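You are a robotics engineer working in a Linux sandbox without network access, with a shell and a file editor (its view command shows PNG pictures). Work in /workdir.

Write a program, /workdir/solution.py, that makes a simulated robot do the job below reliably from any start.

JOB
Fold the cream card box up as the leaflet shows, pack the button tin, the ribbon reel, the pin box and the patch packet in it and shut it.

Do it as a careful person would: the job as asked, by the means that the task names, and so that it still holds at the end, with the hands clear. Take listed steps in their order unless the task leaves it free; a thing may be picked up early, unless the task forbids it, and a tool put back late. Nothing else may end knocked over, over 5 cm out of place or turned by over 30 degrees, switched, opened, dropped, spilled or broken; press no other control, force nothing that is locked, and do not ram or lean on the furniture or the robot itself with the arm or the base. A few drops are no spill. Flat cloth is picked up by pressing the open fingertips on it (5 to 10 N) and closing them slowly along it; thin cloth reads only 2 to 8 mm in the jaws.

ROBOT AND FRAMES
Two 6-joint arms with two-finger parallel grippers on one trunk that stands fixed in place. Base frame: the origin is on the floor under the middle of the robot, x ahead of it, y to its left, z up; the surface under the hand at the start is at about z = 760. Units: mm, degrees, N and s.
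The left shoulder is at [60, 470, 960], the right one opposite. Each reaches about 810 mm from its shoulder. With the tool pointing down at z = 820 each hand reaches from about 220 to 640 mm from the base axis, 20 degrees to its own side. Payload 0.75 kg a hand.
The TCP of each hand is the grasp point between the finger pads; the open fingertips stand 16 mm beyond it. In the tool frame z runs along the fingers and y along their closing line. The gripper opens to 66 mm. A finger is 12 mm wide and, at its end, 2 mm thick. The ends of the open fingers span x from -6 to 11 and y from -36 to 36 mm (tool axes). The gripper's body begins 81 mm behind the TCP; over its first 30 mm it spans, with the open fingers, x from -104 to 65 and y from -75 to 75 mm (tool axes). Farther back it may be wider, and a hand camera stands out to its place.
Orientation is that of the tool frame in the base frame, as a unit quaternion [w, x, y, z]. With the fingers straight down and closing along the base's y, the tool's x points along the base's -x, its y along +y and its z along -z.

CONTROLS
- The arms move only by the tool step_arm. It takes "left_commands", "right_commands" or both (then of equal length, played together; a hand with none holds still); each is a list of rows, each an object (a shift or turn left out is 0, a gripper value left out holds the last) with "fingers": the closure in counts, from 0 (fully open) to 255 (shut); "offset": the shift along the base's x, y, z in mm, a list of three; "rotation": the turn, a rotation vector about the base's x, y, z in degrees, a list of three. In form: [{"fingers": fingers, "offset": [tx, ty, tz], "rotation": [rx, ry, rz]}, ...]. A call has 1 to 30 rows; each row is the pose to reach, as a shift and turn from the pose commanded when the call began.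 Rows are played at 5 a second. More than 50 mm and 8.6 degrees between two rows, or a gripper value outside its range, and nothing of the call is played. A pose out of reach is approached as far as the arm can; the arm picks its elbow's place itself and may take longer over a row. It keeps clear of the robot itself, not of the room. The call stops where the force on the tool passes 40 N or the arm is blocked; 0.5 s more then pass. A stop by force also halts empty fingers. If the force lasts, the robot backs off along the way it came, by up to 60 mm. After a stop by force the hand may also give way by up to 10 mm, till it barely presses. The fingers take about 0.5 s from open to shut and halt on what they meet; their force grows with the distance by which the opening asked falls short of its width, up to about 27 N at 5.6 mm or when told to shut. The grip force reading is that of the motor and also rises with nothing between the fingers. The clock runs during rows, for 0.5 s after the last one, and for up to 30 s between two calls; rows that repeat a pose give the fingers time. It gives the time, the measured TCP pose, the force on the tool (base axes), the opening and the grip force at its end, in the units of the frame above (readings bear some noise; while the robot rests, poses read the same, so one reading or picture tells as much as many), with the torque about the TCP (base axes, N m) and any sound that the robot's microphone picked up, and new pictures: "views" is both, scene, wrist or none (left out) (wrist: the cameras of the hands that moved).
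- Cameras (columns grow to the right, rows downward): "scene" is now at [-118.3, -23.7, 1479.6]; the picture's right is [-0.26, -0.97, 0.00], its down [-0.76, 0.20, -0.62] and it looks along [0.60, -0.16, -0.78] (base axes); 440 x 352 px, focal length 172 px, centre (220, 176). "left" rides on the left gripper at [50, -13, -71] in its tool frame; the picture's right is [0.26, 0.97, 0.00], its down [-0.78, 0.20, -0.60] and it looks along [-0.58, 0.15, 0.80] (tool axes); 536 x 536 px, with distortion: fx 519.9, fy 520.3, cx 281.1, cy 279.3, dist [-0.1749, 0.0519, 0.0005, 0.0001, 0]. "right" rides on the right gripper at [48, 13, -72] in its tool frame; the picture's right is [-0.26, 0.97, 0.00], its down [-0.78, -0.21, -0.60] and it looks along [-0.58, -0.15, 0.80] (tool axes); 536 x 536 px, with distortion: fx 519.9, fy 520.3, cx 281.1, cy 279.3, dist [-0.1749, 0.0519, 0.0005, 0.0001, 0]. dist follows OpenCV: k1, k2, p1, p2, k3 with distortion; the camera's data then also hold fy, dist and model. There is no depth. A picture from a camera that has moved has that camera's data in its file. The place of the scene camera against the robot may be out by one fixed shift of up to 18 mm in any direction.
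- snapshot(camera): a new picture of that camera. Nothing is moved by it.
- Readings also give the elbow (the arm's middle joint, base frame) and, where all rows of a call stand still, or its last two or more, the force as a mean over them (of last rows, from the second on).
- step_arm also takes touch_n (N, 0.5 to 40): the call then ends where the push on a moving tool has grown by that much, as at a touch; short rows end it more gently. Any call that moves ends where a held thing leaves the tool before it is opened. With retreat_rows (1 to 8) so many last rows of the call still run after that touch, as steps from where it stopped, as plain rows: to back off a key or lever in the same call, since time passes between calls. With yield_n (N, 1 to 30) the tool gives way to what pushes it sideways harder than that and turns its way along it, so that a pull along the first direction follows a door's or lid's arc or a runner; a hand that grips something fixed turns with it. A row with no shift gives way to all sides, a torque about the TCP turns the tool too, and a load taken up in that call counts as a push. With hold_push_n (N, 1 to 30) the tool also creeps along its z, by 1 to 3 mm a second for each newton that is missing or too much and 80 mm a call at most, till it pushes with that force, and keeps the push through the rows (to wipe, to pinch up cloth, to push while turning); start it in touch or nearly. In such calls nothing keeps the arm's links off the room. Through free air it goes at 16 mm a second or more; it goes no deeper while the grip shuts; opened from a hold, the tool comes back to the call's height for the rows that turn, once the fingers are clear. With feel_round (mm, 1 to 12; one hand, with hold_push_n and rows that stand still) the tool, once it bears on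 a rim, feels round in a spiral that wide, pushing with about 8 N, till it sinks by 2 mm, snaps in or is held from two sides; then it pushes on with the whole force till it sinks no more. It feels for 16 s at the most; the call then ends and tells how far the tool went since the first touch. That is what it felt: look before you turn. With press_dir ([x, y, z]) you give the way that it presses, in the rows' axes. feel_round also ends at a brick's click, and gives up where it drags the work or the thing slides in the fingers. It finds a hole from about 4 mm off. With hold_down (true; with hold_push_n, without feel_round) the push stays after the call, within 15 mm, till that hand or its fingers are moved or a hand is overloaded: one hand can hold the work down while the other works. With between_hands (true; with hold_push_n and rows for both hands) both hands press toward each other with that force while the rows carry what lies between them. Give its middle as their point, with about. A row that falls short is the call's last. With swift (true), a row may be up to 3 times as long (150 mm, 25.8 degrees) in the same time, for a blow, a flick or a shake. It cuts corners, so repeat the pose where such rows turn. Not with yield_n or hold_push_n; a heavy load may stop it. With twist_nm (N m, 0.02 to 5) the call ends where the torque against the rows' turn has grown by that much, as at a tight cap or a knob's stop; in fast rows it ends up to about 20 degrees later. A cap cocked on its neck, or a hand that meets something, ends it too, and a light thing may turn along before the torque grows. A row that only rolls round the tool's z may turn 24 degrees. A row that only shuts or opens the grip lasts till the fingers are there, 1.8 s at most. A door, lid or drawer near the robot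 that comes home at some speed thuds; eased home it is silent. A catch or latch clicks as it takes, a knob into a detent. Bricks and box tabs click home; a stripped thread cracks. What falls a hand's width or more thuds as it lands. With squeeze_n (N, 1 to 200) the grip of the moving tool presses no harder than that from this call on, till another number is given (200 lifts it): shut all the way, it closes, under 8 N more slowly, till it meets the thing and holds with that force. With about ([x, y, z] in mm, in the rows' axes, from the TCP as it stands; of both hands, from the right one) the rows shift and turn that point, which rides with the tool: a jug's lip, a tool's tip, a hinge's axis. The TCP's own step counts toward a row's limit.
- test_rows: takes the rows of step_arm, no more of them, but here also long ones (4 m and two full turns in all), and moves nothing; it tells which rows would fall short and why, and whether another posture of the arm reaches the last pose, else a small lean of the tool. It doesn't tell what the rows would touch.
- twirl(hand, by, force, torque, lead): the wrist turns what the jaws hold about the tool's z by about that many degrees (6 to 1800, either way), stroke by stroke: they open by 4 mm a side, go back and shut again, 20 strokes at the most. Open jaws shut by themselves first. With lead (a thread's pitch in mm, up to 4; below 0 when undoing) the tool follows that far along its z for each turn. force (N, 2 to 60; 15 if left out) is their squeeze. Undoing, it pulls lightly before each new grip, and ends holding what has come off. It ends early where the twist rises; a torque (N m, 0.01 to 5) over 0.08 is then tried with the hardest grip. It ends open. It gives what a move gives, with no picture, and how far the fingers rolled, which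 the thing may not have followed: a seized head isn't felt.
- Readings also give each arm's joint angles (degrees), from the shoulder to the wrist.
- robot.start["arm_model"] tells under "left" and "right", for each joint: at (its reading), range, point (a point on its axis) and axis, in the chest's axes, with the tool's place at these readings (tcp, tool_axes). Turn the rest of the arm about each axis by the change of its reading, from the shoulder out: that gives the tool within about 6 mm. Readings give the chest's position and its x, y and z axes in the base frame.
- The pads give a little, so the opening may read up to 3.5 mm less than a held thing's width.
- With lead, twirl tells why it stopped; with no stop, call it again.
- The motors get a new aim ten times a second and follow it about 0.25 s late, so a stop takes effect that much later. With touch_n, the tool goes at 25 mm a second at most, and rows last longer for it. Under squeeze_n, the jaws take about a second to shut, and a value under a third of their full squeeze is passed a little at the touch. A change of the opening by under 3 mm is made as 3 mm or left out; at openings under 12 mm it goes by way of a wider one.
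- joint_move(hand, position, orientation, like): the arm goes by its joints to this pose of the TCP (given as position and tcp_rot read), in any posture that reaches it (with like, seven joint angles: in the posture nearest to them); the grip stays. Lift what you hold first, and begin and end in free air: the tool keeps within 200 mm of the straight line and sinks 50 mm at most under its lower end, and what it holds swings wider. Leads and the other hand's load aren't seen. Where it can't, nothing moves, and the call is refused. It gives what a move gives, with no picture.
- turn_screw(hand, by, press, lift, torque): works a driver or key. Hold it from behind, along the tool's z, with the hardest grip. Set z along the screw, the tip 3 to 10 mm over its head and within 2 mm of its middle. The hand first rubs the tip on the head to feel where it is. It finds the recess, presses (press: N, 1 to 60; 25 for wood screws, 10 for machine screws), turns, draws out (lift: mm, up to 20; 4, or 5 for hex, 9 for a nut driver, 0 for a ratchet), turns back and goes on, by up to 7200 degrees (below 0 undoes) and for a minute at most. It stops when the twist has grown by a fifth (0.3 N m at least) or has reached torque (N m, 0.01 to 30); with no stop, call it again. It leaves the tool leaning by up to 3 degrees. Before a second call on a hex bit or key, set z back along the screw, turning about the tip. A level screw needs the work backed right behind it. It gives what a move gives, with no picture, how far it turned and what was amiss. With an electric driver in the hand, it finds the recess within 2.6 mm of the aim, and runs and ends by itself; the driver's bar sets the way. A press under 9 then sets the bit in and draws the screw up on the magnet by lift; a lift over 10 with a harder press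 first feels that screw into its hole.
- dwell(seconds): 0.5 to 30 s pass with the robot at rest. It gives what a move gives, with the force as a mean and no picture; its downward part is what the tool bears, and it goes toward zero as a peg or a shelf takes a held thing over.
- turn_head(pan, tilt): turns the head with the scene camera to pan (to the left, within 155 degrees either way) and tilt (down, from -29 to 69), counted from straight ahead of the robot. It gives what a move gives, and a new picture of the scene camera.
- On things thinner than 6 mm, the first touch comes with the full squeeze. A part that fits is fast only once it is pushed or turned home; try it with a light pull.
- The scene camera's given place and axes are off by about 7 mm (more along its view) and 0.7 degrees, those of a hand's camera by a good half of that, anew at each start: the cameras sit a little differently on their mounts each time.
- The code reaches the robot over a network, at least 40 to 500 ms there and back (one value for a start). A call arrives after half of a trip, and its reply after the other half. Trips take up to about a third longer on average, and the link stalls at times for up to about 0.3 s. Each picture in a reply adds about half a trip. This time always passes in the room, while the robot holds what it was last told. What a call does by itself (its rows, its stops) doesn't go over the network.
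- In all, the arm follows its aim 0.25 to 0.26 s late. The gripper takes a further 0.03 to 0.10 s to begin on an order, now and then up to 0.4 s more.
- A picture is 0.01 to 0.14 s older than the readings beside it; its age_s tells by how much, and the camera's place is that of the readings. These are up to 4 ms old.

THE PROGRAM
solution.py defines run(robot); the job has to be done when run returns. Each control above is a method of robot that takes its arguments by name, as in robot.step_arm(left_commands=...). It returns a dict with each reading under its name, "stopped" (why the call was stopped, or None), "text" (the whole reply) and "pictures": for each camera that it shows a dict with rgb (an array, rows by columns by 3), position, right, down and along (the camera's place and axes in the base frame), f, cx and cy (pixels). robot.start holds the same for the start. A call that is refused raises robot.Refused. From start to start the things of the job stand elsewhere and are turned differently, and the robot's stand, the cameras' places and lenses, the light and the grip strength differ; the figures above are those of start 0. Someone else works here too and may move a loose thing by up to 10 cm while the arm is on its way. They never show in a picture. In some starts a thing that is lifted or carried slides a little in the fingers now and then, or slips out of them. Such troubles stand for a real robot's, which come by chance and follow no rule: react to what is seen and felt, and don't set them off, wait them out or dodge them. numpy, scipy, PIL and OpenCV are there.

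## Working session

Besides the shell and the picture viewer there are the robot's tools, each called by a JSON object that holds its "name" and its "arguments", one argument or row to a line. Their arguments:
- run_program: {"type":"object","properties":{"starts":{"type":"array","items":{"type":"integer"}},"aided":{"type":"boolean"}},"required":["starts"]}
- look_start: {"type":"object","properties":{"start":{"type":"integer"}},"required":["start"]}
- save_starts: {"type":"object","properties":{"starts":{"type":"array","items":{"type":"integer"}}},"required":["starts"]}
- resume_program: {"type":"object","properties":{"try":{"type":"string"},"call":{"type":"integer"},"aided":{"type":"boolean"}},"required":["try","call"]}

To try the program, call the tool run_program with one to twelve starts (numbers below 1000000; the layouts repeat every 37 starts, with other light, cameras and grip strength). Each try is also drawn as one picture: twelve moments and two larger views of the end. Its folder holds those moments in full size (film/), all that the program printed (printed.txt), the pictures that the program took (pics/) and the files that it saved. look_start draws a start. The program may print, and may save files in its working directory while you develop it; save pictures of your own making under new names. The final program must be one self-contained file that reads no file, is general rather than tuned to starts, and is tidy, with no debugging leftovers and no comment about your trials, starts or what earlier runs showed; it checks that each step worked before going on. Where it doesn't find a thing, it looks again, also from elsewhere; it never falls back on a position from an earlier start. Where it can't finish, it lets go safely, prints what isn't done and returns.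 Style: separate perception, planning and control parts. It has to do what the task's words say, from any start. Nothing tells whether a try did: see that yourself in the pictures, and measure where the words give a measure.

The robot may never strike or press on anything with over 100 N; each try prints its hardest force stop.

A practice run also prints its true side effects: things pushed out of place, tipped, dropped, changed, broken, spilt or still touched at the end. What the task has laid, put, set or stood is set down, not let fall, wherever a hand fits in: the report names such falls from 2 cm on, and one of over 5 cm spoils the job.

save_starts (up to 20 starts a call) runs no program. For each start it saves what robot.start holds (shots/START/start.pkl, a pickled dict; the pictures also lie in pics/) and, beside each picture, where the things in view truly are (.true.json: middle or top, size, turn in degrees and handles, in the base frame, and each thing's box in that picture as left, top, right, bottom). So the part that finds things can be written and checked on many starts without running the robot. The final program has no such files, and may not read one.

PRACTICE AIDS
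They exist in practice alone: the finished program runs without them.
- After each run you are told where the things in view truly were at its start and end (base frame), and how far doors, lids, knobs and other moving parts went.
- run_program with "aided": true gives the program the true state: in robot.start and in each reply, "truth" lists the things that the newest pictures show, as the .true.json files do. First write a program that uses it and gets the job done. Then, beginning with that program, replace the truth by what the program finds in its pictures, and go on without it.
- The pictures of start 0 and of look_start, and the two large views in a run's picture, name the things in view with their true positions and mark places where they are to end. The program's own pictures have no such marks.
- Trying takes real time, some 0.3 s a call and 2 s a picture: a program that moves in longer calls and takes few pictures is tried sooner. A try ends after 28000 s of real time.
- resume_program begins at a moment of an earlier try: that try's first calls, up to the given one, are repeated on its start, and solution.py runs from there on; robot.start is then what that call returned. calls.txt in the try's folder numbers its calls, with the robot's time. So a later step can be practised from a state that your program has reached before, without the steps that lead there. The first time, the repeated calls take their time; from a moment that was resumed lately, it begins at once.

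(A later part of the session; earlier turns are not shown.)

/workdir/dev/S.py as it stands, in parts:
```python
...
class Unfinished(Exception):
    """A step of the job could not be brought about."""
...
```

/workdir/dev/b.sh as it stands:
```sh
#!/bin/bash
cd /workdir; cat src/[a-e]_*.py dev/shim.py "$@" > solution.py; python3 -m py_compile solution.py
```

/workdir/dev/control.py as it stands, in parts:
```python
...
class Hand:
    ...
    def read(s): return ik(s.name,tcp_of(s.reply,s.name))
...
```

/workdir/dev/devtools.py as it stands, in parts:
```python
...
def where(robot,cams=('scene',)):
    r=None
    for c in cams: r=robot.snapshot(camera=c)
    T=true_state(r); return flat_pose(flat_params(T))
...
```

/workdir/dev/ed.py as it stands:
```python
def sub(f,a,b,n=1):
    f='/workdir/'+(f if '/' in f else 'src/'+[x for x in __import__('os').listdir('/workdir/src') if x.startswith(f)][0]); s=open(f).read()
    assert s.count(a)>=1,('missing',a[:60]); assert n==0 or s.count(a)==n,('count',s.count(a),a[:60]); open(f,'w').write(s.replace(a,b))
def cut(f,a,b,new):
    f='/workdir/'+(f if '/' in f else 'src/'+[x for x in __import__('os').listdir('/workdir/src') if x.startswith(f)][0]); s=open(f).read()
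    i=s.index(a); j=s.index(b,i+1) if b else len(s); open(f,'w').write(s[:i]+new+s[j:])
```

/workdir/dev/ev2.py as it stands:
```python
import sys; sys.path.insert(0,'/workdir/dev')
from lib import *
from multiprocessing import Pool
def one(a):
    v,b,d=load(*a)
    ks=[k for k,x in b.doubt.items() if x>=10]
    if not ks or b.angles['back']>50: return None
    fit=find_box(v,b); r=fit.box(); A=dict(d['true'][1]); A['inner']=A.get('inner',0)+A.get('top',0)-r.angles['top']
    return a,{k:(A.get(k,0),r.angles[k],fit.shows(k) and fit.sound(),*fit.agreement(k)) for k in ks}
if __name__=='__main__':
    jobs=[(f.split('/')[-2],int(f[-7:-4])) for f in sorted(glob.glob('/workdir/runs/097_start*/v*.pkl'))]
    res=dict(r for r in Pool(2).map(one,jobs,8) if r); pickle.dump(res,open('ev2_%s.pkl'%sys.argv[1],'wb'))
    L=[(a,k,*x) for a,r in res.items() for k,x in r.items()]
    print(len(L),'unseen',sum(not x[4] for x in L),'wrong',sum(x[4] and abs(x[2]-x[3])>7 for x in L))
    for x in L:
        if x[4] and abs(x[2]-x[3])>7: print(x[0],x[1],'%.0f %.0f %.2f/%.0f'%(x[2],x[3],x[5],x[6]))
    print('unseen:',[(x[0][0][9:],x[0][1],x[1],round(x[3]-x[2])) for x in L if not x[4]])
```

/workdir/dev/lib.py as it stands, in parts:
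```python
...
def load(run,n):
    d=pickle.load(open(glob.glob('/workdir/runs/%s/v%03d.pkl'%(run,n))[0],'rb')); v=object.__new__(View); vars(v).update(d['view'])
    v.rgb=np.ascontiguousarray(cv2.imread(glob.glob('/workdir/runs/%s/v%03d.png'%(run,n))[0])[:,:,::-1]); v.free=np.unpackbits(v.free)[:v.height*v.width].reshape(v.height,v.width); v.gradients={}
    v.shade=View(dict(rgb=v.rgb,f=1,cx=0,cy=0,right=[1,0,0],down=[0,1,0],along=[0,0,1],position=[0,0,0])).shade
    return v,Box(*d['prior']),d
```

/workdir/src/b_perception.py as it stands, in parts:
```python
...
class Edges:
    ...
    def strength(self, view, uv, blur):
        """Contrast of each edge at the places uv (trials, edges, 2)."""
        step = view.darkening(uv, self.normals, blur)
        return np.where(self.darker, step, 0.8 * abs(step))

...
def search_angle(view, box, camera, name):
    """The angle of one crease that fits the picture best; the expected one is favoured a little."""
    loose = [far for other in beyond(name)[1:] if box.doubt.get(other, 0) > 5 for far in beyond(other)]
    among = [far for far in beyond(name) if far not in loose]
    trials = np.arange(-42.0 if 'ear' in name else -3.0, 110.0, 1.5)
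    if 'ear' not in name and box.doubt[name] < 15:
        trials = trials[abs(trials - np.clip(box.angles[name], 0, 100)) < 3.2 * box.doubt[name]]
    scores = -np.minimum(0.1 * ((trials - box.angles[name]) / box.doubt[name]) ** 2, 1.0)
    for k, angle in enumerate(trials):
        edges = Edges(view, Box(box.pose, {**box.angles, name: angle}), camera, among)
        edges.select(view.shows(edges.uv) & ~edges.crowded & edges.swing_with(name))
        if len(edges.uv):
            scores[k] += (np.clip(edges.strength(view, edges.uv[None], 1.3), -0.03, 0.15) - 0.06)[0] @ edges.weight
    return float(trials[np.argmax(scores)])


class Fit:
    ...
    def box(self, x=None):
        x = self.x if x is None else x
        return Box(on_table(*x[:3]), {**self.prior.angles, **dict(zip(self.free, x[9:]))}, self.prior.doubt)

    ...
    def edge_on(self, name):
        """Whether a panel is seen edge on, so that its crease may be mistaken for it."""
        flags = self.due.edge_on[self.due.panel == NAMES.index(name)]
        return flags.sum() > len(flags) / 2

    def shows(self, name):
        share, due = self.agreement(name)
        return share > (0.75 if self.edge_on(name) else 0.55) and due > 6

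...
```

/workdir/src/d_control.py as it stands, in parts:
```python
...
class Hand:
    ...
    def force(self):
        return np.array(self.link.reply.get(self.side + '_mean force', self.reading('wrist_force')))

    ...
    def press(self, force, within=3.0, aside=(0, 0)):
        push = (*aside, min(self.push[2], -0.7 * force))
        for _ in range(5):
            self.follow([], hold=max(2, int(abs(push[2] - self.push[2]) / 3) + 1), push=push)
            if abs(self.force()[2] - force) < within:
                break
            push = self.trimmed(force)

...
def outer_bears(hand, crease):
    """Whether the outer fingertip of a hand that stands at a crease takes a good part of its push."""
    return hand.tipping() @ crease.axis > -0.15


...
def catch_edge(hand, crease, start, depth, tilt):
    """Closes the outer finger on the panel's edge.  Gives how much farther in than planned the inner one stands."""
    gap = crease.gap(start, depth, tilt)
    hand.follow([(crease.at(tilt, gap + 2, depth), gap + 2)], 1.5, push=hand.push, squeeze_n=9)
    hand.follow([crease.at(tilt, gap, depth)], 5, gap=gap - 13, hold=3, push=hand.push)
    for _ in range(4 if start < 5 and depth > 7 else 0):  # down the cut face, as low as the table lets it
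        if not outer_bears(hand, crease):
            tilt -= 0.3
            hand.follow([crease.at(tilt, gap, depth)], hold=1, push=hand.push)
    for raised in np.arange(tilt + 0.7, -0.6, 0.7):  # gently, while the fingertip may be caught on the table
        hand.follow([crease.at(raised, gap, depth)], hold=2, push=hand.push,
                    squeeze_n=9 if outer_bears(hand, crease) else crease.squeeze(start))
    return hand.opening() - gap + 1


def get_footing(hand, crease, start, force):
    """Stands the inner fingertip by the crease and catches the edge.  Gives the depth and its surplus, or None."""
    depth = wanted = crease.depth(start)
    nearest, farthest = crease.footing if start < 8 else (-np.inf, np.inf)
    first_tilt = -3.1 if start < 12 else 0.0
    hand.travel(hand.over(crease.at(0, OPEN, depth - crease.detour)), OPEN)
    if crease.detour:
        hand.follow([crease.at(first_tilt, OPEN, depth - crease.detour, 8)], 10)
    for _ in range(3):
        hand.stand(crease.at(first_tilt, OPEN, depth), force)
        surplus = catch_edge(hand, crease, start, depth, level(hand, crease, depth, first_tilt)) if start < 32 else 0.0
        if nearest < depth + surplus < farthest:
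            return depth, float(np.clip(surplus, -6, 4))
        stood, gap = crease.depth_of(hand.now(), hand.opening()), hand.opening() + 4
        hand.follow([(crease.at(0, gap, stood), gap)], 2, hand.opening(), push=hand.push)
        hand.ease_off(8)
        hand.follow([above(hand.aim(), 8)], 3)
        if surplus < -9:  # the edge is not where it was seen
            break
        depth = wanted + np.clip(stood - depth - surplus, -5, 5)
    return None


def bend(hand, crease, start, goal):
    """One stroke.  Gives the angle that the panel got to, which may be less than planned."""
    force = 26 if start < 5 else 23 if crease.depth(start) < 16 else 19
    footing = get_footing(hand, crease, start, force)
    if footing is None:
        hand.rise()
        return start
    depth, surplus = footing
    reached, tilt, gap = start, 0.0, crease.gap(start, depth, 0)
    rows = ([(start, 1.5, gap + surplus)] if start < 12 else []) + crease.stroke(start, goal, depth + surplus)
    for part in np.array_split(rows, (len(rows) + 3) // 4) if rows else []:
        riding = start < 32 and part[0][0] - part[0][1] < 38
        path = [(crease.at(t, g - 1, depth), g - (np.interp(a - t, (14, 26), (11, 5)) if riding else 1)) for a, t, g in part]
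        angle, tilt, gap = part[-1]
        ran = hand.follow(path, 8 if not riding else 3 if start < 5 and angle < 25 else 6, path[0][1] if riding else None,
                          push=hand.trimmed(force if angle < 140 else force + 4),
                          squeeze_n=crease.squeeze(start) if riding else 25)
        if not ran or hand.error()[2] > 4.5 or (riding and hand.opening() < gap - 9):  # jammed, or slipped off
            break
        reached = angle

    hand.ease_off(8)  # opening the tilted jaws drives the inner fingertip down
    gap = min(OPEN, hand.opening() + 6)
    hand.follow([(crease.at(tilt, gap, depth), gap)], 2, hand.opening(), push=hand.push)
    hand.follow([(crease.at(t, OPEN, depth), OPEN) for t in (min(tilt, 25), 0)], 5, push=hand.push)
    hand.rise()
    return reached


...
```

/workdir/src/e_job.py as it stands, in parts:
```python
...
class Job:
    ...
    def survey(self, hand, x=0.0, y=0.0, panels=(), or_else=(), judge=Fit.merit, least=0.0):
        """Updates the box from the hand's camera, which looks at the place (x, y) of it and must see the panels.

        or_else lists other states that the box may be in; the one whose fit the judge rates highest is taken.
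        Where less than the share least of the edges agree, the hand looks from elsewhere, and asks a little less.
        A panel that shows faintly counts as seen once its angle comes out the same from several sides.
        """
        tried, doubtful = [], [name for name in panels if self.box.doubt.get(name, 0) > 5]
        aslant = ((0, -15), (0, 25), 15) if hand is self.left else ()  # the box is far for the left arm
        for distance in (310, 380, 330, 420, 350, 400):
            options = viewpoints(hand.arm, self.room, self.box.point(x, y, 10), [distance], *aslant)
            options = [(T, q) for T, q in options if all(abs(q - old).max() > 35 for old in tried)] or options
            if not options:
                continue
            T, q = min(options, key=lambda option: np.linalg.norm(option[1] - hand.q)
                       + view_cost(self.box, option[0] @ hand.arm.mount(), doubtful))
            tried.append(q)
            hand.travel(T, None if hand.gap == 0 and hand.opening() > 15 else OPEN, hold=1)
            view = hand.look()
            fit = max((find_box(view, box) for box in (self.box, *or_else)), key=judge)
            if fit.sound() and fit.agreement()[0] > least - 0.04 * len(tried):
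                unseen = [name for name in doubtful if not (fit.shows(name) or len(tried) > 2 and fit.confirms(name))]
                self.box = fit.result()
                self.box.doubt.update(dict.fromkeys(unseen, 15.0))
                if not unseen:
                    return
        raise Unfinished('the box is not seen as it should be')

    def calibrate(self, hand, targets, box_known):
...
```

```bash
cd /workdir; grep -E "STOP" runs/102_*/log.txt | cut -c1-170; cat dev/fs.py | head -40; for r in 102_start27 102_start10 102_start14; do grep -n "STOP\|stopped" runs/$r/trace.txt | head -5 | cut -c1-160; done; sed -n '/^class Crease/,/^def plan_ear/p' src/c_planning.py
```

```text
runs/102_start10/log.txt:  STOP row 2 (right hand):  at 45 N  t951 catch_edge:2300 catch_edge:1565
runs/102_start10/log.txt:  STOP row 6 (right hand):  at 42 N  t989 stand:1517 press:1504
runs/102_start14/log.txt:  STOP row 3 (right hand):  at 40 N  t256 bend:2302 bend:1609
runs/102_start14/log.txt:  STOP row 2 (right hand):  at 43 N  t899 catch_edge:2300 catch_edge:1565
runs/102_start27/log.txt:  STOP row 6 (right hand):  at 40 N  t100 bend:2302 bend:1609
import glob,re,sys,collections
S=collections.defaultdict(list)
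for f in sorted(glob.glob('/workdir/runs/%s_*/log.txt'%sys.argv[1])):
    L=open(f).read().split('\n')
    for i,l in enumerate(L):
        m=re.match(r'  bend (\d+)->(\d+) d(\d+) lean (\S+) ?(.*)',l)
        if m and int(m.group(1))<8:
            for n in L[i+1:i+4]:
                k=re.findall(r'(s[+-]|w[+-]|inner|flap|front)=(-?\d+)\(',n)
                if k:
                    want={'8':'s','4':'i','5':'i','6':'f','3':'i','15':'w','16':'flw'}.get(m.group(3),'swif')
                    k=[x for x in k if x[0][0] in want] or k
                    S[k[-1][0]].append((f.split('/')[-2][9:],int(k[-1][1]),m.group(5))); break
for k,v in S.items():
    print(k,'%d/%d'%(sum(x[1]>=15 for x in v),len(v)),' '.join('%s:%d%s'%(x[0],x[1],x[2] if len(sys.argv)>2 else '') for x in v))
class Crease:
    """A crease that lies on the table, seen in section: u runs outward from it, z up.

    It is bent in strokes: one fingertip stands on the card at a depth inside the crease and holds it down,
    while the hand tilts about that fingertip and closes, so that the other finger carries the panel over.
    """
    RELIEF = 0.12  # how the inner faces of the fingers draw back from their tips

    def __init__(self, box, name, flip=False, lean=0.0, along=0.0):
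        _, middle, outward, outline = PANELS[name]
        self.out = box.pose[:3, :3] @ (*outward, 0)
        self.axis = np.cross(self.out, (0, 0, 1))
        self.origin = box.point(*middle, 0) + along * self.axis
        self.upright = box.facing(rot('z', (90 if outward[0] else 0) + (180 if flip else 0)))
        self.sign = np.sign(self.upright[:, 1] @ self.out)
        self.name, self.lean = name, lean
        self.most_tilt = 50.0 if name in ('front', 'inner') else 45.0
        self.links = [(max((np.array(outline) - middle) @ outward), 0.0)]  # lengths, and bends before them
        self.first_depth, self.footing = OPEN, (0.8, 20.0)  # for the first stroke: where to aim, and where to stand
        self.detour = 0.0  # how far outside its place the hand comes down
        if name == 'inner':  # on the strip between the two creases, or the wrong one gives
            self.links, self.first_depth, self.footing = [(49.1, 0.0)], 5.3, (1.2, 5.4)
        elif name == 'front':
            self.links = [(51.1, 0.0), (6.7, box.angles['top']), (3.0, box.angles['inner'])]
            self.first_depth, self.footing, self.detour = 5.5, (-np.inf, np.inf), 16.0

    def at(self, tilt, gap, depth, lift=0.0):
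        """The tool pose with the inner fingertip on the card."""
        R = rot(self.axis, tilt) @ rot(self.out, self.lean * np.clip(tilt / 22, 0, 1)) @ self.upright
        corner = -4.9 * np.sign((rot(self.out, self.lean) @ self.upright)[2, 0]) if self.lean else 0.0
        return tip_pose(R, self.origin - depth * self.out + (0, 0, CARD + lift), -self.sign * gap / 2, corner)

    def squeeze(self, angle):
        """How hard the edge is pinched.  Friction alone lifts a flat panel, but a hard pinch drags the inner tip."""
        return 15 if angle < 5 and self.first_depth > 7 else 11

    def depth_of(self, T, gap):
        """How far inside the crease the inner fingertip of a hand at T is."""
        return (self.origin - apply(T, TIP - (0, self.sign * gap / 2, 0))) @ self.out

    def extent(self):
        """Poses that span what strokes ask of the arm."""
        return [self.at(tilt, OPEN - 1.2 * tilt, 8 + 0.7 * tilt) for tilt in np.linspace(0, self.most_tilt, 6)]

    def face(self, angle, side=1):
        """Points (u, z) along the outer face of the bent panel, or with side -1 its inner face."""
        start, points = np.array([0, CARD / 2]), []
        for length, bend in self.links:
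            angle += bend
            points.append(start + np.outer(np.linspace(0, length, 100), heading(angle))
                          + side * CARD / 2 * heading(angle - 90))
            start = start + length * heading(angle)
        return np.vstack(points)

    def from_tip(self, angle, depth, tilt, side=1):
        """That face along the closing line and up the fingers, counted from the inner fingertip."""
        points = self.face(angle, side) - (-depth, CARD - 1)
        return points @ heading(tilt), points @ heading(tilt + 90)

    def gap(self, angle, depth, tilt):
        """The opening at which the outer finger touches the panel."""
        across, up = self.from_tip(angle, depth, tilt)
        return max((across - self.RELIEF * up)[up > (-3.5 if angle < 90 else 0)], default=0.0)

    def depth(self, angle):
        """How far inside the crease the inner fingertip can stand while the outer one clears the panel."""
        margin = 7.0 if angle < 15 else 5.0 if angle < 45 else 6.5
        return float(min(OPEN - margin - self.face(angle)[:, 0].max(), sum(length for length, _ in self.links) + 4,
                         self.first_depth if angle < 8 else OPEN))

    def stroke(self, start, goal, depth):
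        """Rows of (angle, tilt, gap).  First the panel's edge rides on the outer finger, later its tip pushes."""
        across, up = self.from_tip(start, depth, 0)
        edge = int(np.argmax(across)) if start < 60 else -1
        rows = []
        for angle in np.r_[np.arange(start + 5, goal - 2, 5.0), goal]:
            points = self.face(angle) - (-depth, CARD - 1)
            ride = bearing(points[edge]) - np.degrees(np.arcsin(min(1, up[edge] / np.linalg.norm(points[edge]))))
            push = bearing(points[-35])
            tilt = ride if angle < 75 else push if angle > 130 else max(ride, min(push, angle - 55))
            tilt = min(tilt, self.most_tilt)
            inner_across, inner_up = self.from_tip(angle, depth, tilt, -1)
            room = min((inner_across + self.RELIEF * inner_up)[inner_up > 3], default=99.0)
            if (ride > self.most_tilt and angle - tilt < 52) or room < 0.5:
                break
            rows.append((angle, tilt, self.gap(angle, depth, tilt)))
        return rows


def plan_crease(arm, box, name):
    options = [Crease(box, name, flip, lean) for lean in (0, 9, -9, 16, -16) for flip in (False, True)]
    return easiest(arm, options, Crease.extent,
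                   lambda crease: 0.5 * abs(crease.lean) + 0.01 * abs(arm.joints(crease.at(0, OPEN, 8))[5]))


def plan_ear(arm, box, sx, sy):
```

```bash
cd /workdir; f(){ awk -v a=$2 -v b=$3 '{t=substr($2,2)+0} t>=a && t<=b' runs/$1/trace.txt | sed 's/^[0-9]* //; s/ [a-z_/]*\/\([a-z_]*\) / \1 /' | cut -c1-150 | grep -v "survey\|travel"; }; f 102_start27 76 101; echo; f 102_start10 938 990; echo; grep -E "bend" runs/102_start1*/log.txt | cut -d: -f2- | tr '\n' ';' | sed 's/ lean / l/g; s/  bend //g'
```

```text
t77 servo r[-89 1 11][-155 1 7] e[-0 1 1] F[0 1 1] g66/0 B[0 -7 -1] 
t78 servo r[-89 0 9][-155 0 6] e[-0 0 -1] F[-0 1 2] g66/0 B[0 -7 -1] 
t80 stand r[-88 1 3][-154 0 -1] e[0 0 0] F[0 0 10] g66/0 B[0 -7 -1] 
t82 press r[-88 0 3][-154 -0 -1] e[0 0 0] F[-1 -1 29] g66/0 B[0 -7 -1] 
t83 press r[-89 0 3][-154 -0 -1] e[-0 0 0] F[1 0 22] g66/0 B[0 -7 -1] 
t84 press r[-89 0 3][-154 -0 -1] e[-0 0 0] F[1 1 25] g66/0 B[0 -7 -1] 
t85 level r[-89 -0 2][-154 0 -1] e[-0 0 -1] F[-0 3 20] g65/0 B[0 -7 -1] 
t86 level r[-89 0 2][-155 -0 -1] e[-0 -0 -1] F[-2 1 21] g66/0 B[0 -7 -1] 
t87 catch_edge r[-89 -0 2][-151 -1 -1] e[-1 -1 -1] F[-2 -0 20] g62/0 B[0 -7 -1] 
t89 catch_edge r[-90 -1 2][-146 -1 -0] e[0 -1 -1] F[2 4 21] g56/9 B[-1 -7 -1] 
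t90 catch_edge r[-90 -1 2][-146 -1 -1] e[0 -1 -1] F[-1 0 22] g56/8 B[-1 -7 -1] 
t91 catch_edge r[-93 -0 2][-146 -1 -1] e[-2 -1 -1] F[-1 -1 25] g53/7 B[-1 -7 -1] 
t92 catch_edge r[-94 -0 2][-146 -1 -0] e[-2 -1 -1] F[-1 -0 24] g52/8 B[-1 -7 -1] 
t94 catch_edge r[-93 -1 2][-146 -1 0] e[-2 -1 -1] F[-2 -0 20] g52/14 B[-1 -7 -1] s-=1
t95 catch_edge r[-93 -1 2][-146 -1 1] e[-2 -1 -1] F[-3 -1 22] g52/13 B[-1 -7 -1] 
t98 bend r[-94 -0 2][-144 -1 15] e[-5 -0 -1] F[-6 -3 25] g52/12 B[-1 -7 -1] s-=18
t100 bend r[-97 -0 4][-143 -0 28] e[-9 -0 0] F[1 2 -1] g52/0 B[1 -7 -1] s-=9
t101 bend r[-84 2 7][-135 1 34] e[4 2 3] F[-2 -3 1] g58/0 B[3 -7 -1] 

t938 servo r[-144 -229 6][-78 -229 9] e[-2 1 -0] F[1 1 1] g66/0 B[-6 7 0] 
t940 servo r[-142 -230 6][-77 -230 9] e[-0 -0 -1] F[-0 1 2] g66/0 B[-6 7 0] 
t941 stand r[-141 -230 -0][-75 -230 4] e[1 -0 1] F[-4 -0 12] g65/0 B[-6 7 0] 
t943 press r[-141 -230 -0][-75 -231 4] e[1 -0 0] F[-1 1 20] g66/0 B[-6 7 0] 
t945 press r[-141 -231 -1][-75 -231 4] e[1 -1 0] F[-1 -0 25] g66/0 B[-6 7 0] 
t946 catch_edge r[-138 -231 -0][-76 -231 4] e[-0 -1 0] F[-6 -1 24] g62/0 B[-6 7 0] 
t948 catch_edge r[-137 -231 -0][-76 -231 4] e[-1 -1 0] F[-5 -1 29] g62/8 B[-6 7 0] 
t949 catch_edge r[-137 -231 -0][-76 -231 4] e[-1 -1 0] F[-5 -1 31] g62/9 B[-6 7 0] 
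t950 catch_edge r[-137 -231 -0][-76 -231 4] e[-1 -1 1] F[-7 -1 33] g62/8 B[-6 7 0] 
t951 catch_edge r[-137 -230 -0][-76 -230 4] e[-1 -0 1] F[-5 1 7] g62/9 B[-6 7 0] 
t953 catch_edge r[-138 -230 -0][-76 -230 4] e[-1 -0 1] F[-8 1 14] g62/7 B[-6 7 0] 
t954 catch_edge r[-137 -230 0][-77 -230 4] e[-2 -0 1] F[-11 1 10] g61/16 B[-6 7 0] 
t956 catch_edge r[-137 -230 1][-77 -230 4] e[-1 -0 1] F[-11 1 9] g61/15 B[-6 7 0] 
t958 catch_edge r[-126 -231 2][-80 -231 4] e[3 -1 1] F[-2 0 3] g46/3 B[-2 8 2] 
t959 catch_edge r[-126 -231 3][-80 -231 4] e[2 -1 1] F[-2 0 0] g46/0 B[-2 8 2] 
t960 catch_edge r[-126 -231 3][-80 -231 4] e[2 -1 1] F[-2 -0 1] g46/0 B[-2 8 2] 
t963 bend r[-122 -231 13][-81 -231 4] e[-0 -1 0] F[-3 -1 13] g42/0 B[-2 8 2] w-=1
t965 ease_off r[-122 -231 14][-81 -231 4] e[-0 -1 0] F[-2 -1 6] g42/0 B[-2 8 2] 
t966 bend r[-126 -231 15][-80 -231 4] e[-3 -1 1] F[-7 -1 16] g47/0 B[-1 8 2] 
t968 bend r[-139 -231 4][-73 -231 4] e[3 -1 1] F[2 0 6] g66/0 B[4 9 2] 
t970 rise r[-139 -232 11][-73 -232 11] e[3 -2 1] F[2 0 -2] g66/0 B[4 9 2] 
t971 rise r[-139 -231 87][-73 -231 88] e[3 -1 -0] F[0 -0 -2] g66/0 B[4 9 2] 
t985 servo r[-142 -230 7][-76 -230 10] e[0 -0 1] F[-0 -0 1] g66/0 B[-8 9 1] 
t987 stand r[-142 -231 1][-76 -231 4] e[-0 -1 1] F[-2 0 20] g66/0 B[-8 9 1] 
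t989 press r[-142 -231 1][-76 -231 5] e[-0 -1 2] F[-2 1 8] g66/0 B[-8 9 1] 
t990 press r[-142 -231 1][-76 -231 5] e[0 -0 0] F[-0 0 12] g66/0 B[-8 9 1] 

0->15 d8 l0 [-3.1 7.5];6->56 d8 l0 [-3.1 7.8];24->79 d14 l0 [14.6];37->152 d20 l0 ;72->162 d42 l0 ;0->15 d8 l-9 [-2.3 6.9];6->21 d8 l-9 [-2.3 10.4];18->73 d12 l-9 [14.5];36->151 d19 l-9 ;76->162 d46 l-9 ;0->50 d5 l0 [-2.3 4.6];0->15 d16 l0 [-2.3 14.4];9->69 d17 l0 [-1.9 16.7];0->15 d15 l16 [-2.7 14.9];7->42 d16 l16 [-2.3 12.7];0->0 d15 l0 [-3.1 3.2];1->16 d15 l0 [-2.3 15.2];13->73 d16 l0 [16.6];0->0 d8 l-9 [-2.7 -2.6];0->15 d8 l-9 [-2.3 6.9];7->57 d8 l-9 [-2.3 9.5];26->86 d15 l-9 [16.5];  STOP row 3 (right hand):  at 40 N  t256 bend:2302 bend:1609;47->122 d24 l-9 ;0->15 d8 l0 [-2.3 4.1];7->57 d8 l0 [-2.3 7.1];24->79 d14 l0 [12.8];29->89 d16 l0 [16.7];43->153 d23 l0 ;0->50 d5 l0 [-2.3 3.4];0->15 d16 l0 [-2.3 13.9];9->69 d17 l0 [-2.3 18.7];0->15 d15 l16 [-2.7 14.2];11->66 d16 l16 [-2.7 11.8];0->0 d15 l0 [-2.7 4.9];0->15 d15 l0 [-2.7 10.8];
```

```bash
cd /workdir/dev; cat > p1.py <<'EOF'
from ed import *
sub('d',"push = (*aside, min(self.push[2], -0.7 * force))","push = (*aside, min(self.push[2], max(-0.7 * force, self.force()[2] - force - 2)))")
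sub('d',"""        if not outer_bears(hand, crease):
            tilt -= 0.3""","""        if not outer_bears(hand, crease) and hand.force()[2] < 28:
            tilt -= 0.3""")
sub('d',"        if nearest < depth + surplus < farthest:","        if hand.push.any() and nearest < depth + surplus < farthest:")
sub('d',"force = 26 if start < 5","force = 25 if start < 5")
sub('b',"""        return share > (0.75 if self.edge_on(name) else 0.55) and due > 6""","""        return share > 0.55 and due > 6 and not self.edge_on(name)""")
sub('b',"""            scores[k] += (np.clip(edges.strength(view, edges.uv[None], 1.3), -0.03, 0.15) - 0.06)[0] @ edges.weight""",
"""            contrast = np.clip(edges.strength(view, edges.uv[None], 1.3), -0.03, 0.15)[0] - 0.06
            scores[k] += contrast @ np.where(edges.edge_on, 0.5, edges.weight)""")
EOF
python3 p1.py; python3 ev.py 102_start27 15 16; ls ev2_*; time python3 ev2.py h
```

```text
102_start27 15 [3.2 6.6 0.9] 0.78/246  2.1s
102_start27 16 [3.7 6.3 1. ] 0.79/174 s-=76(+25 p100 0.72/88) 0.2s
1 of 2
ev2_new.pkl
ev2_old.pkl
436 unseen 104 wrong 2
('097_start5', 32) side+ 87 74 0.73/104
('097_start5', 32) back ear+ -20 -1 0.62/8
unseen: [('13', 14, 'front ear-', 0), ('13', 15, 'back ear-', 0), ('13', 32, 'front ear+', 0), ('13', 36, 'front ear-', 0), ('13', 37, 'back ear-', 0), ('13', 41, 'inner', 0), ('13', 58, 'wing+', -1), ('14', 30, 'side-', -1), ('14', 30, 'front ear-', 4), ('14', 30, 'back ear-', 0), ('14', 31, 'side-', -1), ('14', 35, 'front ear-', 2), ('14', 36, 'front ear-', 1), ('14', 37, 'back ear-', 1), ('14', 43, 'inner', -4), ('14', 65, 'wing+', 0), ('14', 75, 'wing-', 3), ('16', 29, 'side-', -1), ('16', 33, 'back ear+', 0), ('16', 34, 'back ear+', 0), ('16', 37, 'back ear-', 1), ('16', 38, 'back ear-', 1), ('16',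 44, 'inner', -5), ('16', 45, 'inner', -1), ('16', 46, 'inner', -11), ('16', 47, 'inner', -7), ('16', 48, 'inner', -3), ('16', 49, 'inner', -1), ('16', 50, 'inner', -1), ('16', 65, 'flap', 3), ('16', 72, 'wing+', -1), ('20', 14, 'side-', -1), ('20', 14, 'front ear-', 1), ('20', 14, 'back ear-', 0), ('20', 15, 'front ear-', -1), ('20', 15, 'back ear-', 1), ('20', 35, 'back ear-', 0), ('20', 36, 'back ear-', 1), ('20', 57, 'wing+', -1), ('22', 15, 'side-', 0), ('22', 15, 'front ear-', 0), ('22', 15, 'back ear-', 0), ('22', 16, 'side-', -1), ('22', 16, 'back ear-', 1), ('22', 29, 'side+', 4), ('22', 33, 'back ear+', 8), ('22', 34, 'back ear+', 0), ('22', 36, 'front ear-', -1), ('22', 37, 'front ear-', 1), ('22', 38, 'front ear-', 0), ('22', 47, 'inner', -5), ('22', 48, 'inner', -1), ('22', 49, 'inner', -13), ('22', 64, 'wing+', -2), ('23', 14, 'side-', 0), ('23', 14, 'front ear-', 1), ('23', 14, 'back ear-', 0), ('23', 36, 'back ear-', 1), ('23', 43, 'inner', 0), ('23', 62, 'wing+', -2), ('23', 66, 'wing-', -1), ('23', 67, 'wing-', 4), ('23', 69, 'wing-', 0), ('25', 15, 'side-', 4), ('25', 15, 'front ear-', -4), ('25', 15, 'back ear-', 1), ('25', 40, 'back ear+', 0), ('25', 41, 'back ear+', 0), ('25', 43, 'front ear-', 0), ('25', 44, 'front ear-', 0), ('25', 45, 'back ear-', 0), ('30', 14, 'side-', -2), ('30', 14, 'front ear-', 5), ('30', 14, 'back ear-', 0), ('30', 34, 'back ear-', 1), ('30', 41, 'inner', 0), ('30', 58, 'wing+', -1), ('30', 64, 'wing-', 76), ('30', 66, 'wing-', 77), ('30', 68, 'wing-', 77), ('30', 72, 'wing-', 78), ('30', 74, 'wing-', 77), ('31', 38, 'back ear+', 0), ('31', 39, 'back ear+', 0), ('31', 41, 'front ear-', 0), ('31', 42, 'front ear-', 1), ('31', 43, 'back ear-', 0), ('31', 48, 'inner', 0), ('31', 49, 'inner', -7), ('31', 50, 'inner', -6), ('31',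 51, 'inner', -22), ('31', 52, 'inner', 0), ('31', 69, 'wing+', -2), ('4', 14, 'front ear-', -1), ('4', 15, 'side-', 0), ('4', 15, 'back ear-', 0), ('4', 32, 'front ear+', 0), ('4', 36, 'front ear-', 0), ('4', 37, 'back ear-', 1), ('4', 63, 'wing+', -2), ('5', 14, 'back ear-', -1), ('5', 15, 'side-', 0), ('5', 15, 'back ear-', 0), ('5', 32, 'front ear+', 17)]
real	6m23.212s
user	12m24.644s
sys	0m4.642s
```

```bash
cd /workdir/dev; cat > p1.py <<'EOF'
from ed import *
sub('b',"""        return share > 0.55 and due > 6 and not self.edge_on(name)""","""        if self.edge_on(name):
            return 'ear' in name and share > 0.75 and due > 6
        return share > 0.55 and due > 6""")
EOF
python3 p1.py; python3 - <<'EOF'
import pickle
for t in ('new','h'):
    res=pickle.load(open('/workdir/dev/ev2_%s.pkl'%t,'rb'))
    L=[(a,k,*x) for a,r in res.items() for k,x in r.items() if 'ear' not in k]
    print(t,len(L),'unseen',sum(not x[4] for x in L),'wrong',[(x[0],x[1],round(x[2]),round(x[3])) for x in L if x[4] and abs(x[2]-x[3])>7], 'bad', sum(abs(x[2]-x[3])>7 for x in L))
    print([(x[0][0][9:],x[0][1],x[1],round(x[2]),round(x[3]-x[2]),round(x[5],2)) for x in L if not x[4] and x[1]=='inner'])
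EOF
python3 ev.py 097_start16 44 45 46 47 49 50
```

```text
new 302 unseen 36 wrong [(('097_start31', 74), 'wing-', 85, 94), (('097_start5', 32), 'side+', 87, 74)] bad 14
[('14', 43, 'inner', 89, -4, np.float64(0.6)), ('16', 44, 'inner', 89, -5, np.float64(0.52)), ('16', 45, 'inner', 89, -1, np.float64(0.44)), ('16', 46, 'inner', 89, -11, np.float64(0.65)), ('16', 47, 'inner', 92, -7, np.float64(0.43)), ('16', 48, 'inner', 92, -3, np.float64(0.12)), ('16', 49, 'inner', 92, -12, np.float64(0.33)), ('16', 50, 'inner', 92, -1, np.float64(0.51)), ('22', 47, 'inner', 90, -5, np.float64(0.53)), ('22', 48, 'inner', 90, -1, np.float64(0.47)), ('22', 49, 'inner', 90, -13, np.float64(0.74)), ('31', 48, 'inner', 85, 0, np.float64(0.54)), ('31', 49, 'inner', 85, -7, np.float64(0.67)), ('31', 50, 'inner', 91, -6, np.float64(0.39)), ('31', 51, 'inner', 91, -22, np.float64(0.72)), ('31', 52, 'inner', 93, 0, np.float64(0.47))]
h 302 unseen 50 wrong [(('097_start5', 32), 'side+', 87, 74)] bad 11
[('13', 41, 'inner', 86, 0, np.float64(0.83)), ('14', 43, 'inner', 89, -4, np.float64(0.6)), ('16', 44, 'inner', 89, -5, np.float64(0.52)), ('16', 45, 'inner', 89, -1, np.float64(0.44)), ('16', 46, 'inner', 89, -11, np.float64(0.65)), ('16', 47, 'inner', 92, -7, np.float64(0.43)), ('16', 48, 'inner', 92, -3, np.float64(0.12)), ('16', 49, 'inner', 92, -1, np.float64(0.52)), ('16', 50, 'inner', 92, -1, np.float64(0.51)), ('22', 47, 'inner', 90, -5, np.float64(0.53)), ('22', 48, 'inner', 90, -1, np.float64(0.47)), ('22', 49, 'inner', 90, -13, np.float64(0.74)), ('23', 43, 'inner', 86, 0, np.float64(0.82)), ('30', 41, 'inner', 84, 0, np.float64(0.93)), ('31', 48, 'inner', 85, 0, np.float64(0.54)), ('31', 49, 'inner', 85, -7, np.float64(0.67)), ('31', 50, 'inner', 91, -6, np.float64(0.39)), ('31', 51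, 'inner', 91, -22, np.float64(0.72)), ('31', 52, 'inner', 93, 0, np.float64(0.47))]
097_start16 44 [2.1 1.6 1.1] 0.71/288  2.6s
097_start16 45 [2.7 1.3 0.8] 0.65/337  2.9s
097_start16 46 [3.5 2.1 1. ] 0.64/282 inner=89(-11 p88 0.65/68) 2.4s
097_start16 47 [2.2 1.6 0.9] 0.66/288 inner=92(-7 p91 0.43/74) 2.9s
097_start16 49 [2.  2.3 0.9] 0.65/277  2.5s
097_start16 50 [4.8 2.1 0.6] 0.68/460  2.6s
2 of 6
```

View /workdir/v/a.png

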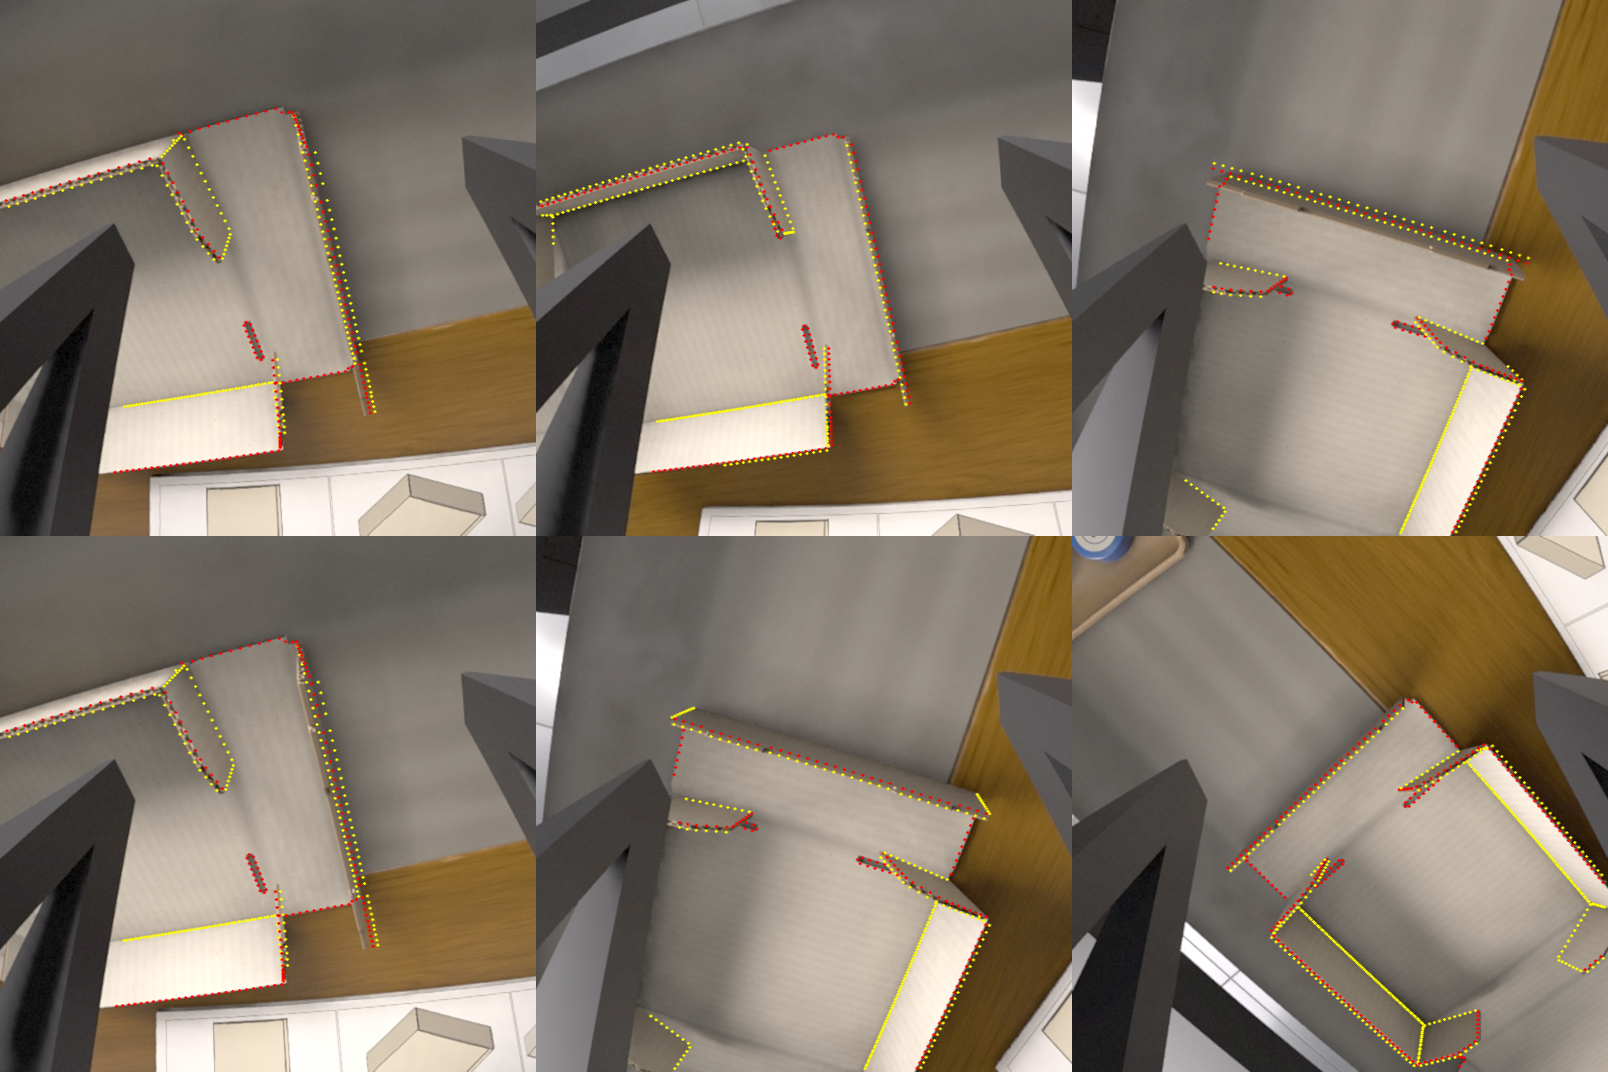

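```bash
cd /workdir/dev; cat > p1.py <<'EOF'
from ed import *
sub('e',"""        tried, doubtful = [], [name for name in panels if self.box.doubt.get(name, 0) > 5]
""","""        tried, unseen, doubtful = [], None, [name for name in panels if self.box.doubt.get(name, 0) > 5]
""")
sub('e',"""                if not unseen:
                    return
        raise Unfinished('the box is not seen as it should be')""","""                if not unseen:
                    return
        if unseen is None:
            raise Unfinished('the box is not seen as it should be')""")
EOF
python3 p1.py; cd ..; sed -n 215,480p src/e_job.py
```

```text
        raise Unfinished('its tabs do not stay in their slots')

    def crease_lid(self):
        self.room.height = 88.0
        self.crease('flap', 104, 45, (0, -270))
        self.crease('wing+', 176, 94, (40, -230))
        self.crease('wing-', 176, 94, (-40, -230))

    def pinch_back_ears(self):
        """Takes the back ears out of the back wall's way."""
        for sx in (1, -1):
            name = signed('back ear', sx)
            for _ in range(3):
                if self.box.angles[name] < 86:
                    pinch_corner(self.right, plan_corner(self.right.arm, self.box, sx))
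                    self.box.expect(name, 90, 7.0)
                    self.survey(self.right, 30 * sx, -110, panels=[name])

    def raise_lid(self):
        self.station = (self.station_x, min(-215.0, self.tray_corners()[:, 1].min() - 110), -4.0)
        for _ in range(3):
            self.shift_box(*self.station)
            self.survey(self.alone(self.left), -30, 30)
            if grip_card(self.left, plan_anchor(self.left.arm, self.box, 35)[-1], 90):
                self.left.press(17)
                self.room.fence_y = self.box.pose[1, 3] - 20
                self.survey(self.right, 0, -130)
                self.pinch_back_ears()
                path = plan_raise(self.right.arm, self.box)
                if grip_card(self.right, path[0]):
                    self.right.follow(path[1:-2], 10, hold=8)
                    self.right.follow(path[-2:], 10)
                    self.box.expect('back', 22, 10.0)
                    self.box.expect('lid', 4, 5.5)
                    self.box.expect('flap', self.box.angles['flap'], 5.0)
                let_go(self.right)
            let_go(self.left, 90)
            self.room.height, self.room.fence_y = 160.0, np.inf
            self.survey(self.alone(self.right), 0, -60, panels=['back'])
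            if self.box.closure() > 19:
                return
        raise Unfinished('the lid does not stay up')

    def note_things(self, view):
        """Updates the things that show in a picture, and gives their names."""
        seen = [thing for thing in (find_thing(view, name) for name in THINGS) if thing]
        self.things.update({thing.name: thing for thing in seen})
        return [thing.name for thing in seen]

    def likely_places(self, name):
        """Where to look for a thing: its last place, where the scene camera sees its colour, and round about."""
        last = self.things[name].place[:2]
        yield from (last, last)
        self.park(self.alone(self.right))
        yield from colour_peaks(self.scene(), name, (430, -80), 400)
        yield from [self.box.point(0, y, 0)[:2] for y in (0, 140, -140)] + [self.tray[:2, 3]]
        yield from [last + 110 * heading(angle) for angle in range(0, 360, 60)]

    def locate(self, name):
        tried = []
        for place in self.likely_places(name):
            hand = self.left if place[1] > 60 else self.right
            options = viewpoints(hand.arm, self.room, np.r_[place, SHELF], (280, 340), pitches=(20, 35))
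            options = [(T, q) for T, q in options if all(abs(q - old).max() > 50 for old in tried)] or options
            if options:
                T, q = min(options, key=lambda option: np.linalg.norm(option[1] - hand.q))
                tried = [q]
                self.alone(hand).travel(T, OPEN, hold=1)
                if name in self.note_things(hand.look()):
                    return
        raise Unfinished('the %s is nowhere to be seen' % name)

    def packed(self, name):
        x, y, _ = apply(inv(self.box.pose), self.things[name].outline()).T
        return abs(x).max() < 82 and y.min() > -84 and y.max() < 68

    def obstacles(self, name):
        """Points that the fingers must keep off while they handle a thing."""
        edge = np.linspace(-92, 92, 30)
        rim = [point for t in edge for s in (-92, 92) for point in ((t, s, 12), (s, t, 12))]
        others = [thing.outline() for other, thing in self.things.items() if other != name]
        return np.vstack([self.box.rim(), apply(self.tray, rim)] + others)

    def plan_move(self, name):
        """The hand, hold and place for a thing: into the box, or else to where the right hand reaches it."""
        thing, obstacles = self.things[name], self.obstacles(name)
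        others = [other for other in self.things.values() if other is not thing]
        plan = plan_packing(self.right.arm, self.box, thing, others, obstacles, self.tried)
        if plan:
            return (self.right, *plan)
        for hand in (self.left, self.right):
            plan = plan_relay(hand.arm, self.right.arm, thing, obstacles, self.tried, self.station_x - 70)
            if plan:
                return (hand, *plan)
        raise Unfinished('no hand gets hold of the %s' % name)

    def move_thing(self, name):
        hand, hold, laid = self.plan_move(name)
        planned = self.things[name]
        self.tried.append(hold.on(planned))
        over = above(hold.on(planned), hold.LIFT)
        self.alone(hand).travel(next(T for T in (over @ shift(30, 0, 0), over) if hand.arm.ease(T) > 0), OPEN, hold=2)
        if name not in self.note_things(hand.look()):
            return
        thing = self.things[name]
        thing.place[2] = planned.place[2] + (0 if thing.round else wrap(thing.place[2] - planned.place[2], 180))
        if thing.size == planned.size and max(apart(thing.pose(), planned.pose())) < 14 and take(hand, hold, thing):
            self.things[name] = laid
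            if not put(hand, hold, laid):
                self.things[name] = thing
                put(hand, hold, thing)
                hand.follow([], gap=hold.narrow, hold=3)
        hand.follow([hand.toward(hand.over(hand.aim()))], 18)

    def pack(self):
        for _ in range(16):
            loose = [name for name in THINGS if not self.packed(name)]
            if not loose:
                self.survey(self.alone(self.right))
                for name in set(THINGS) - set(self.note_things(self.right.look())):
                    self.locate(name)
                if all(self.packed(name) for name in THINGS):
                    return
                continue
            name = min(loose, key=lambda other: np.hypot(*(self.things[other].place[:2] - SHOULDER['right'][:2])))
            self.locate(name)
            if not self.packed(name):
                self.move_thing(name)
                if self.packed(name):
                    self.locate(name)
                    self.survey(self.alone(self.right))
        raise Unfinished('they do not all stay in the box')

    def swing_lid(self):
        """The left hand holds the box down while the right one brings the lid over, till the wings go in."""
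        left, right = self.left, self.right
        self.shift_box(*self.station, within=10)
        self.survey(self.alone(left), -30, 30)
        anchor = plan_anchor(left.arm, self.box, 53)[-1]
        left.travel(above(anchor, 45), 0.0)
        left.servo([above(anchor, 7)], 6, tries=2)
        left.follow([anchor], 2)
        left.press(15)
        self.room.fence_y = self.box.pose[1, 3] - 20
        self.survey(right, 0, -130)
        self.room.fence_y = np.inf
        (start, gap), back = behind(self.box, self.box.closure(), 12), -42 * self.box.pose[:3, 1]
        right.travel(shift(*back + (0, 0, 150)) @ start, gap)
        right.follow([shift(*back + (0, 0, 20)) @ start, start], 10)
        right.follow([behind(self.box, angle) for angle in np.linspace(self.box.closure() + 5, 130, 13)], 8)
        left.follow([above(anchor, 10)], 2)
        let_go(left, 90)
        right.servo([behind(self.box, angle) for angle in (137, 144, 151, 158)], 6, tries=1)
        right.follow([brace(self.box, 158, wide=True)], 5, squeeze_n=27)

    def lead_flap(self, held, depth):
        """The left hand bends the flap, and the right one lowers the lid.  Tells whether the flap has gone in.

        The flap's spring is what keeps the box shut, so it is bent no farther than it takes to pass the front wall.
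        """
        left, right, inward = self.left, self.right, -held.pose[:3, 1]
        right.servo([brace(held, 158)], 2, within=0.8, limit=15)
        self.box = self.box.but({'back': 89.5})
        self.box.expect('lid', 68, 5.5)
        self.box.expect('flap', self.box.angles['flap'], 6.0)
        self.survey(left, -20, 50, least=0.7)
        path = plan_flap(left.arm, self.box, depth)
        left.travel(drawn_back(path[0], 60), 0.0)
        left.servo(path[:1], 8, within=1.5, tries=2)
        left.servo(path[1:-1], 3, within=1.5, limit=14, tries=2, push=4 * inward)
        right.servo([], limit=15)
        left.servo(path[-1:], 2, within=1.0, limit=16, push=4 * inward)
        for closure in (162, 166, 171):
            right.servo([brace(held, closure)], 2, within=1.0, limit=17, tries=4)
            left.servo([], within=1.0, limit=14, tries=1 if closure < 170 else 0, push=4 * inward)
        left.ease_off()
        left.relax()
        left.follow([shift(*-25 * inward + (0, 0, 12)) @ left.aim()], 4)
        let_go(left)
        right.relax()

        outside = self.box.but({'back': 88.0}).but({'lid': 83.0, 'flap': 55.0}, 5.5)
        self.box = outside.but({'flap': 91.0})
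        self.survey(left, -20, 50, or_else=[outside])
        return self.box.angles['flap'] > 75

    def leave_lid(self, held):
        """The right hand draws off to the rear, out of the way of a lid that might spring up."""
        inward = -held.pose[:3, 1]
        clear, gap = brace(held, 160, wide=True)
        self.right.follow([(clear, gap)], 3)
        self.room.height = 225.0
        self.right.follow([shift(*30 * inward + (0, 0, 35)) @ clear, shift(*110 * inward + (0, 0, 90)) @ clear], 10)
        self.right.rise()

    def survey_lid(self, panels=()):
        """Sees whether the lid has stayed down or sprung up."""
        sprung = self.box.but({'back': 55.0, 'lid': 55.0, 'flap': 60.0}, 12.0)
        self.box = self.box.but({'back': 88.0, 'flap': 90.0})
        self.box.expect('lid', 89, 5.5)
        self.survey(self.alone(self.right), 0, 30, panels, or_else=[sprung])

    def press_lid(self):
        T, gap = across(self.box, 0, (40, 54), (88, 54))
        self.room.height = 110.0
        self.right.travel(self.right.over(T), gap)
        self.right.servo([above(T, 8)], 8, tries=1)
        self.right.servo([T], 2, limit=10, tries=2)
        self.right.relax()
        self.right.rise()

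    def shut(self):
        self.swing_lid()
        held = Box(self.box.pose)  # as the right hand has seen it
        for depth in (6, 9, 6, 12):
            if self.lead_flap(held, depth):
                break
        self.leave_lid(held)
        self.survey_lid()
        for _ in range(3):
            if self.box.closure() > 155:
                self.press_lid()
                self.survey_lid(['lid'])
                if self.box.closure() > 174:
                    return
        raise Unfinished('the lid does not stay down')

    def finish(self):
        """Lets go of whatever a hand holds or presses on, and takes both hands clear."""
        for move, hand in itertools.product((release, self.park), (self.right, self.left)):
            try:
                move(hand)
            except (Unfinished, self.link.robot.Refused) as reason:
                print('The %s hand stays where it is: %s.' % (hand.side, reason))


def run(robot):
    job = Job(robot)
    steps = job.steps()
    try:
        while steps:
            steps[0][1]()
            steps.pop(0)
    except (Unfinished, robot.Refused) as reason:
        print('Not done: %s (%s).' % ('; '.join(text for text, _ in steps), reason))
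    finally:
        job.finish()
```

```bash
cd /workdir; dev/b.sh; python3 -m pyflakes solution.py 2>&1 | head; python3 -c "import ast;ast.parse(open('solution.py').read())"
```

```text
python3.13: No module named pyflakes
```

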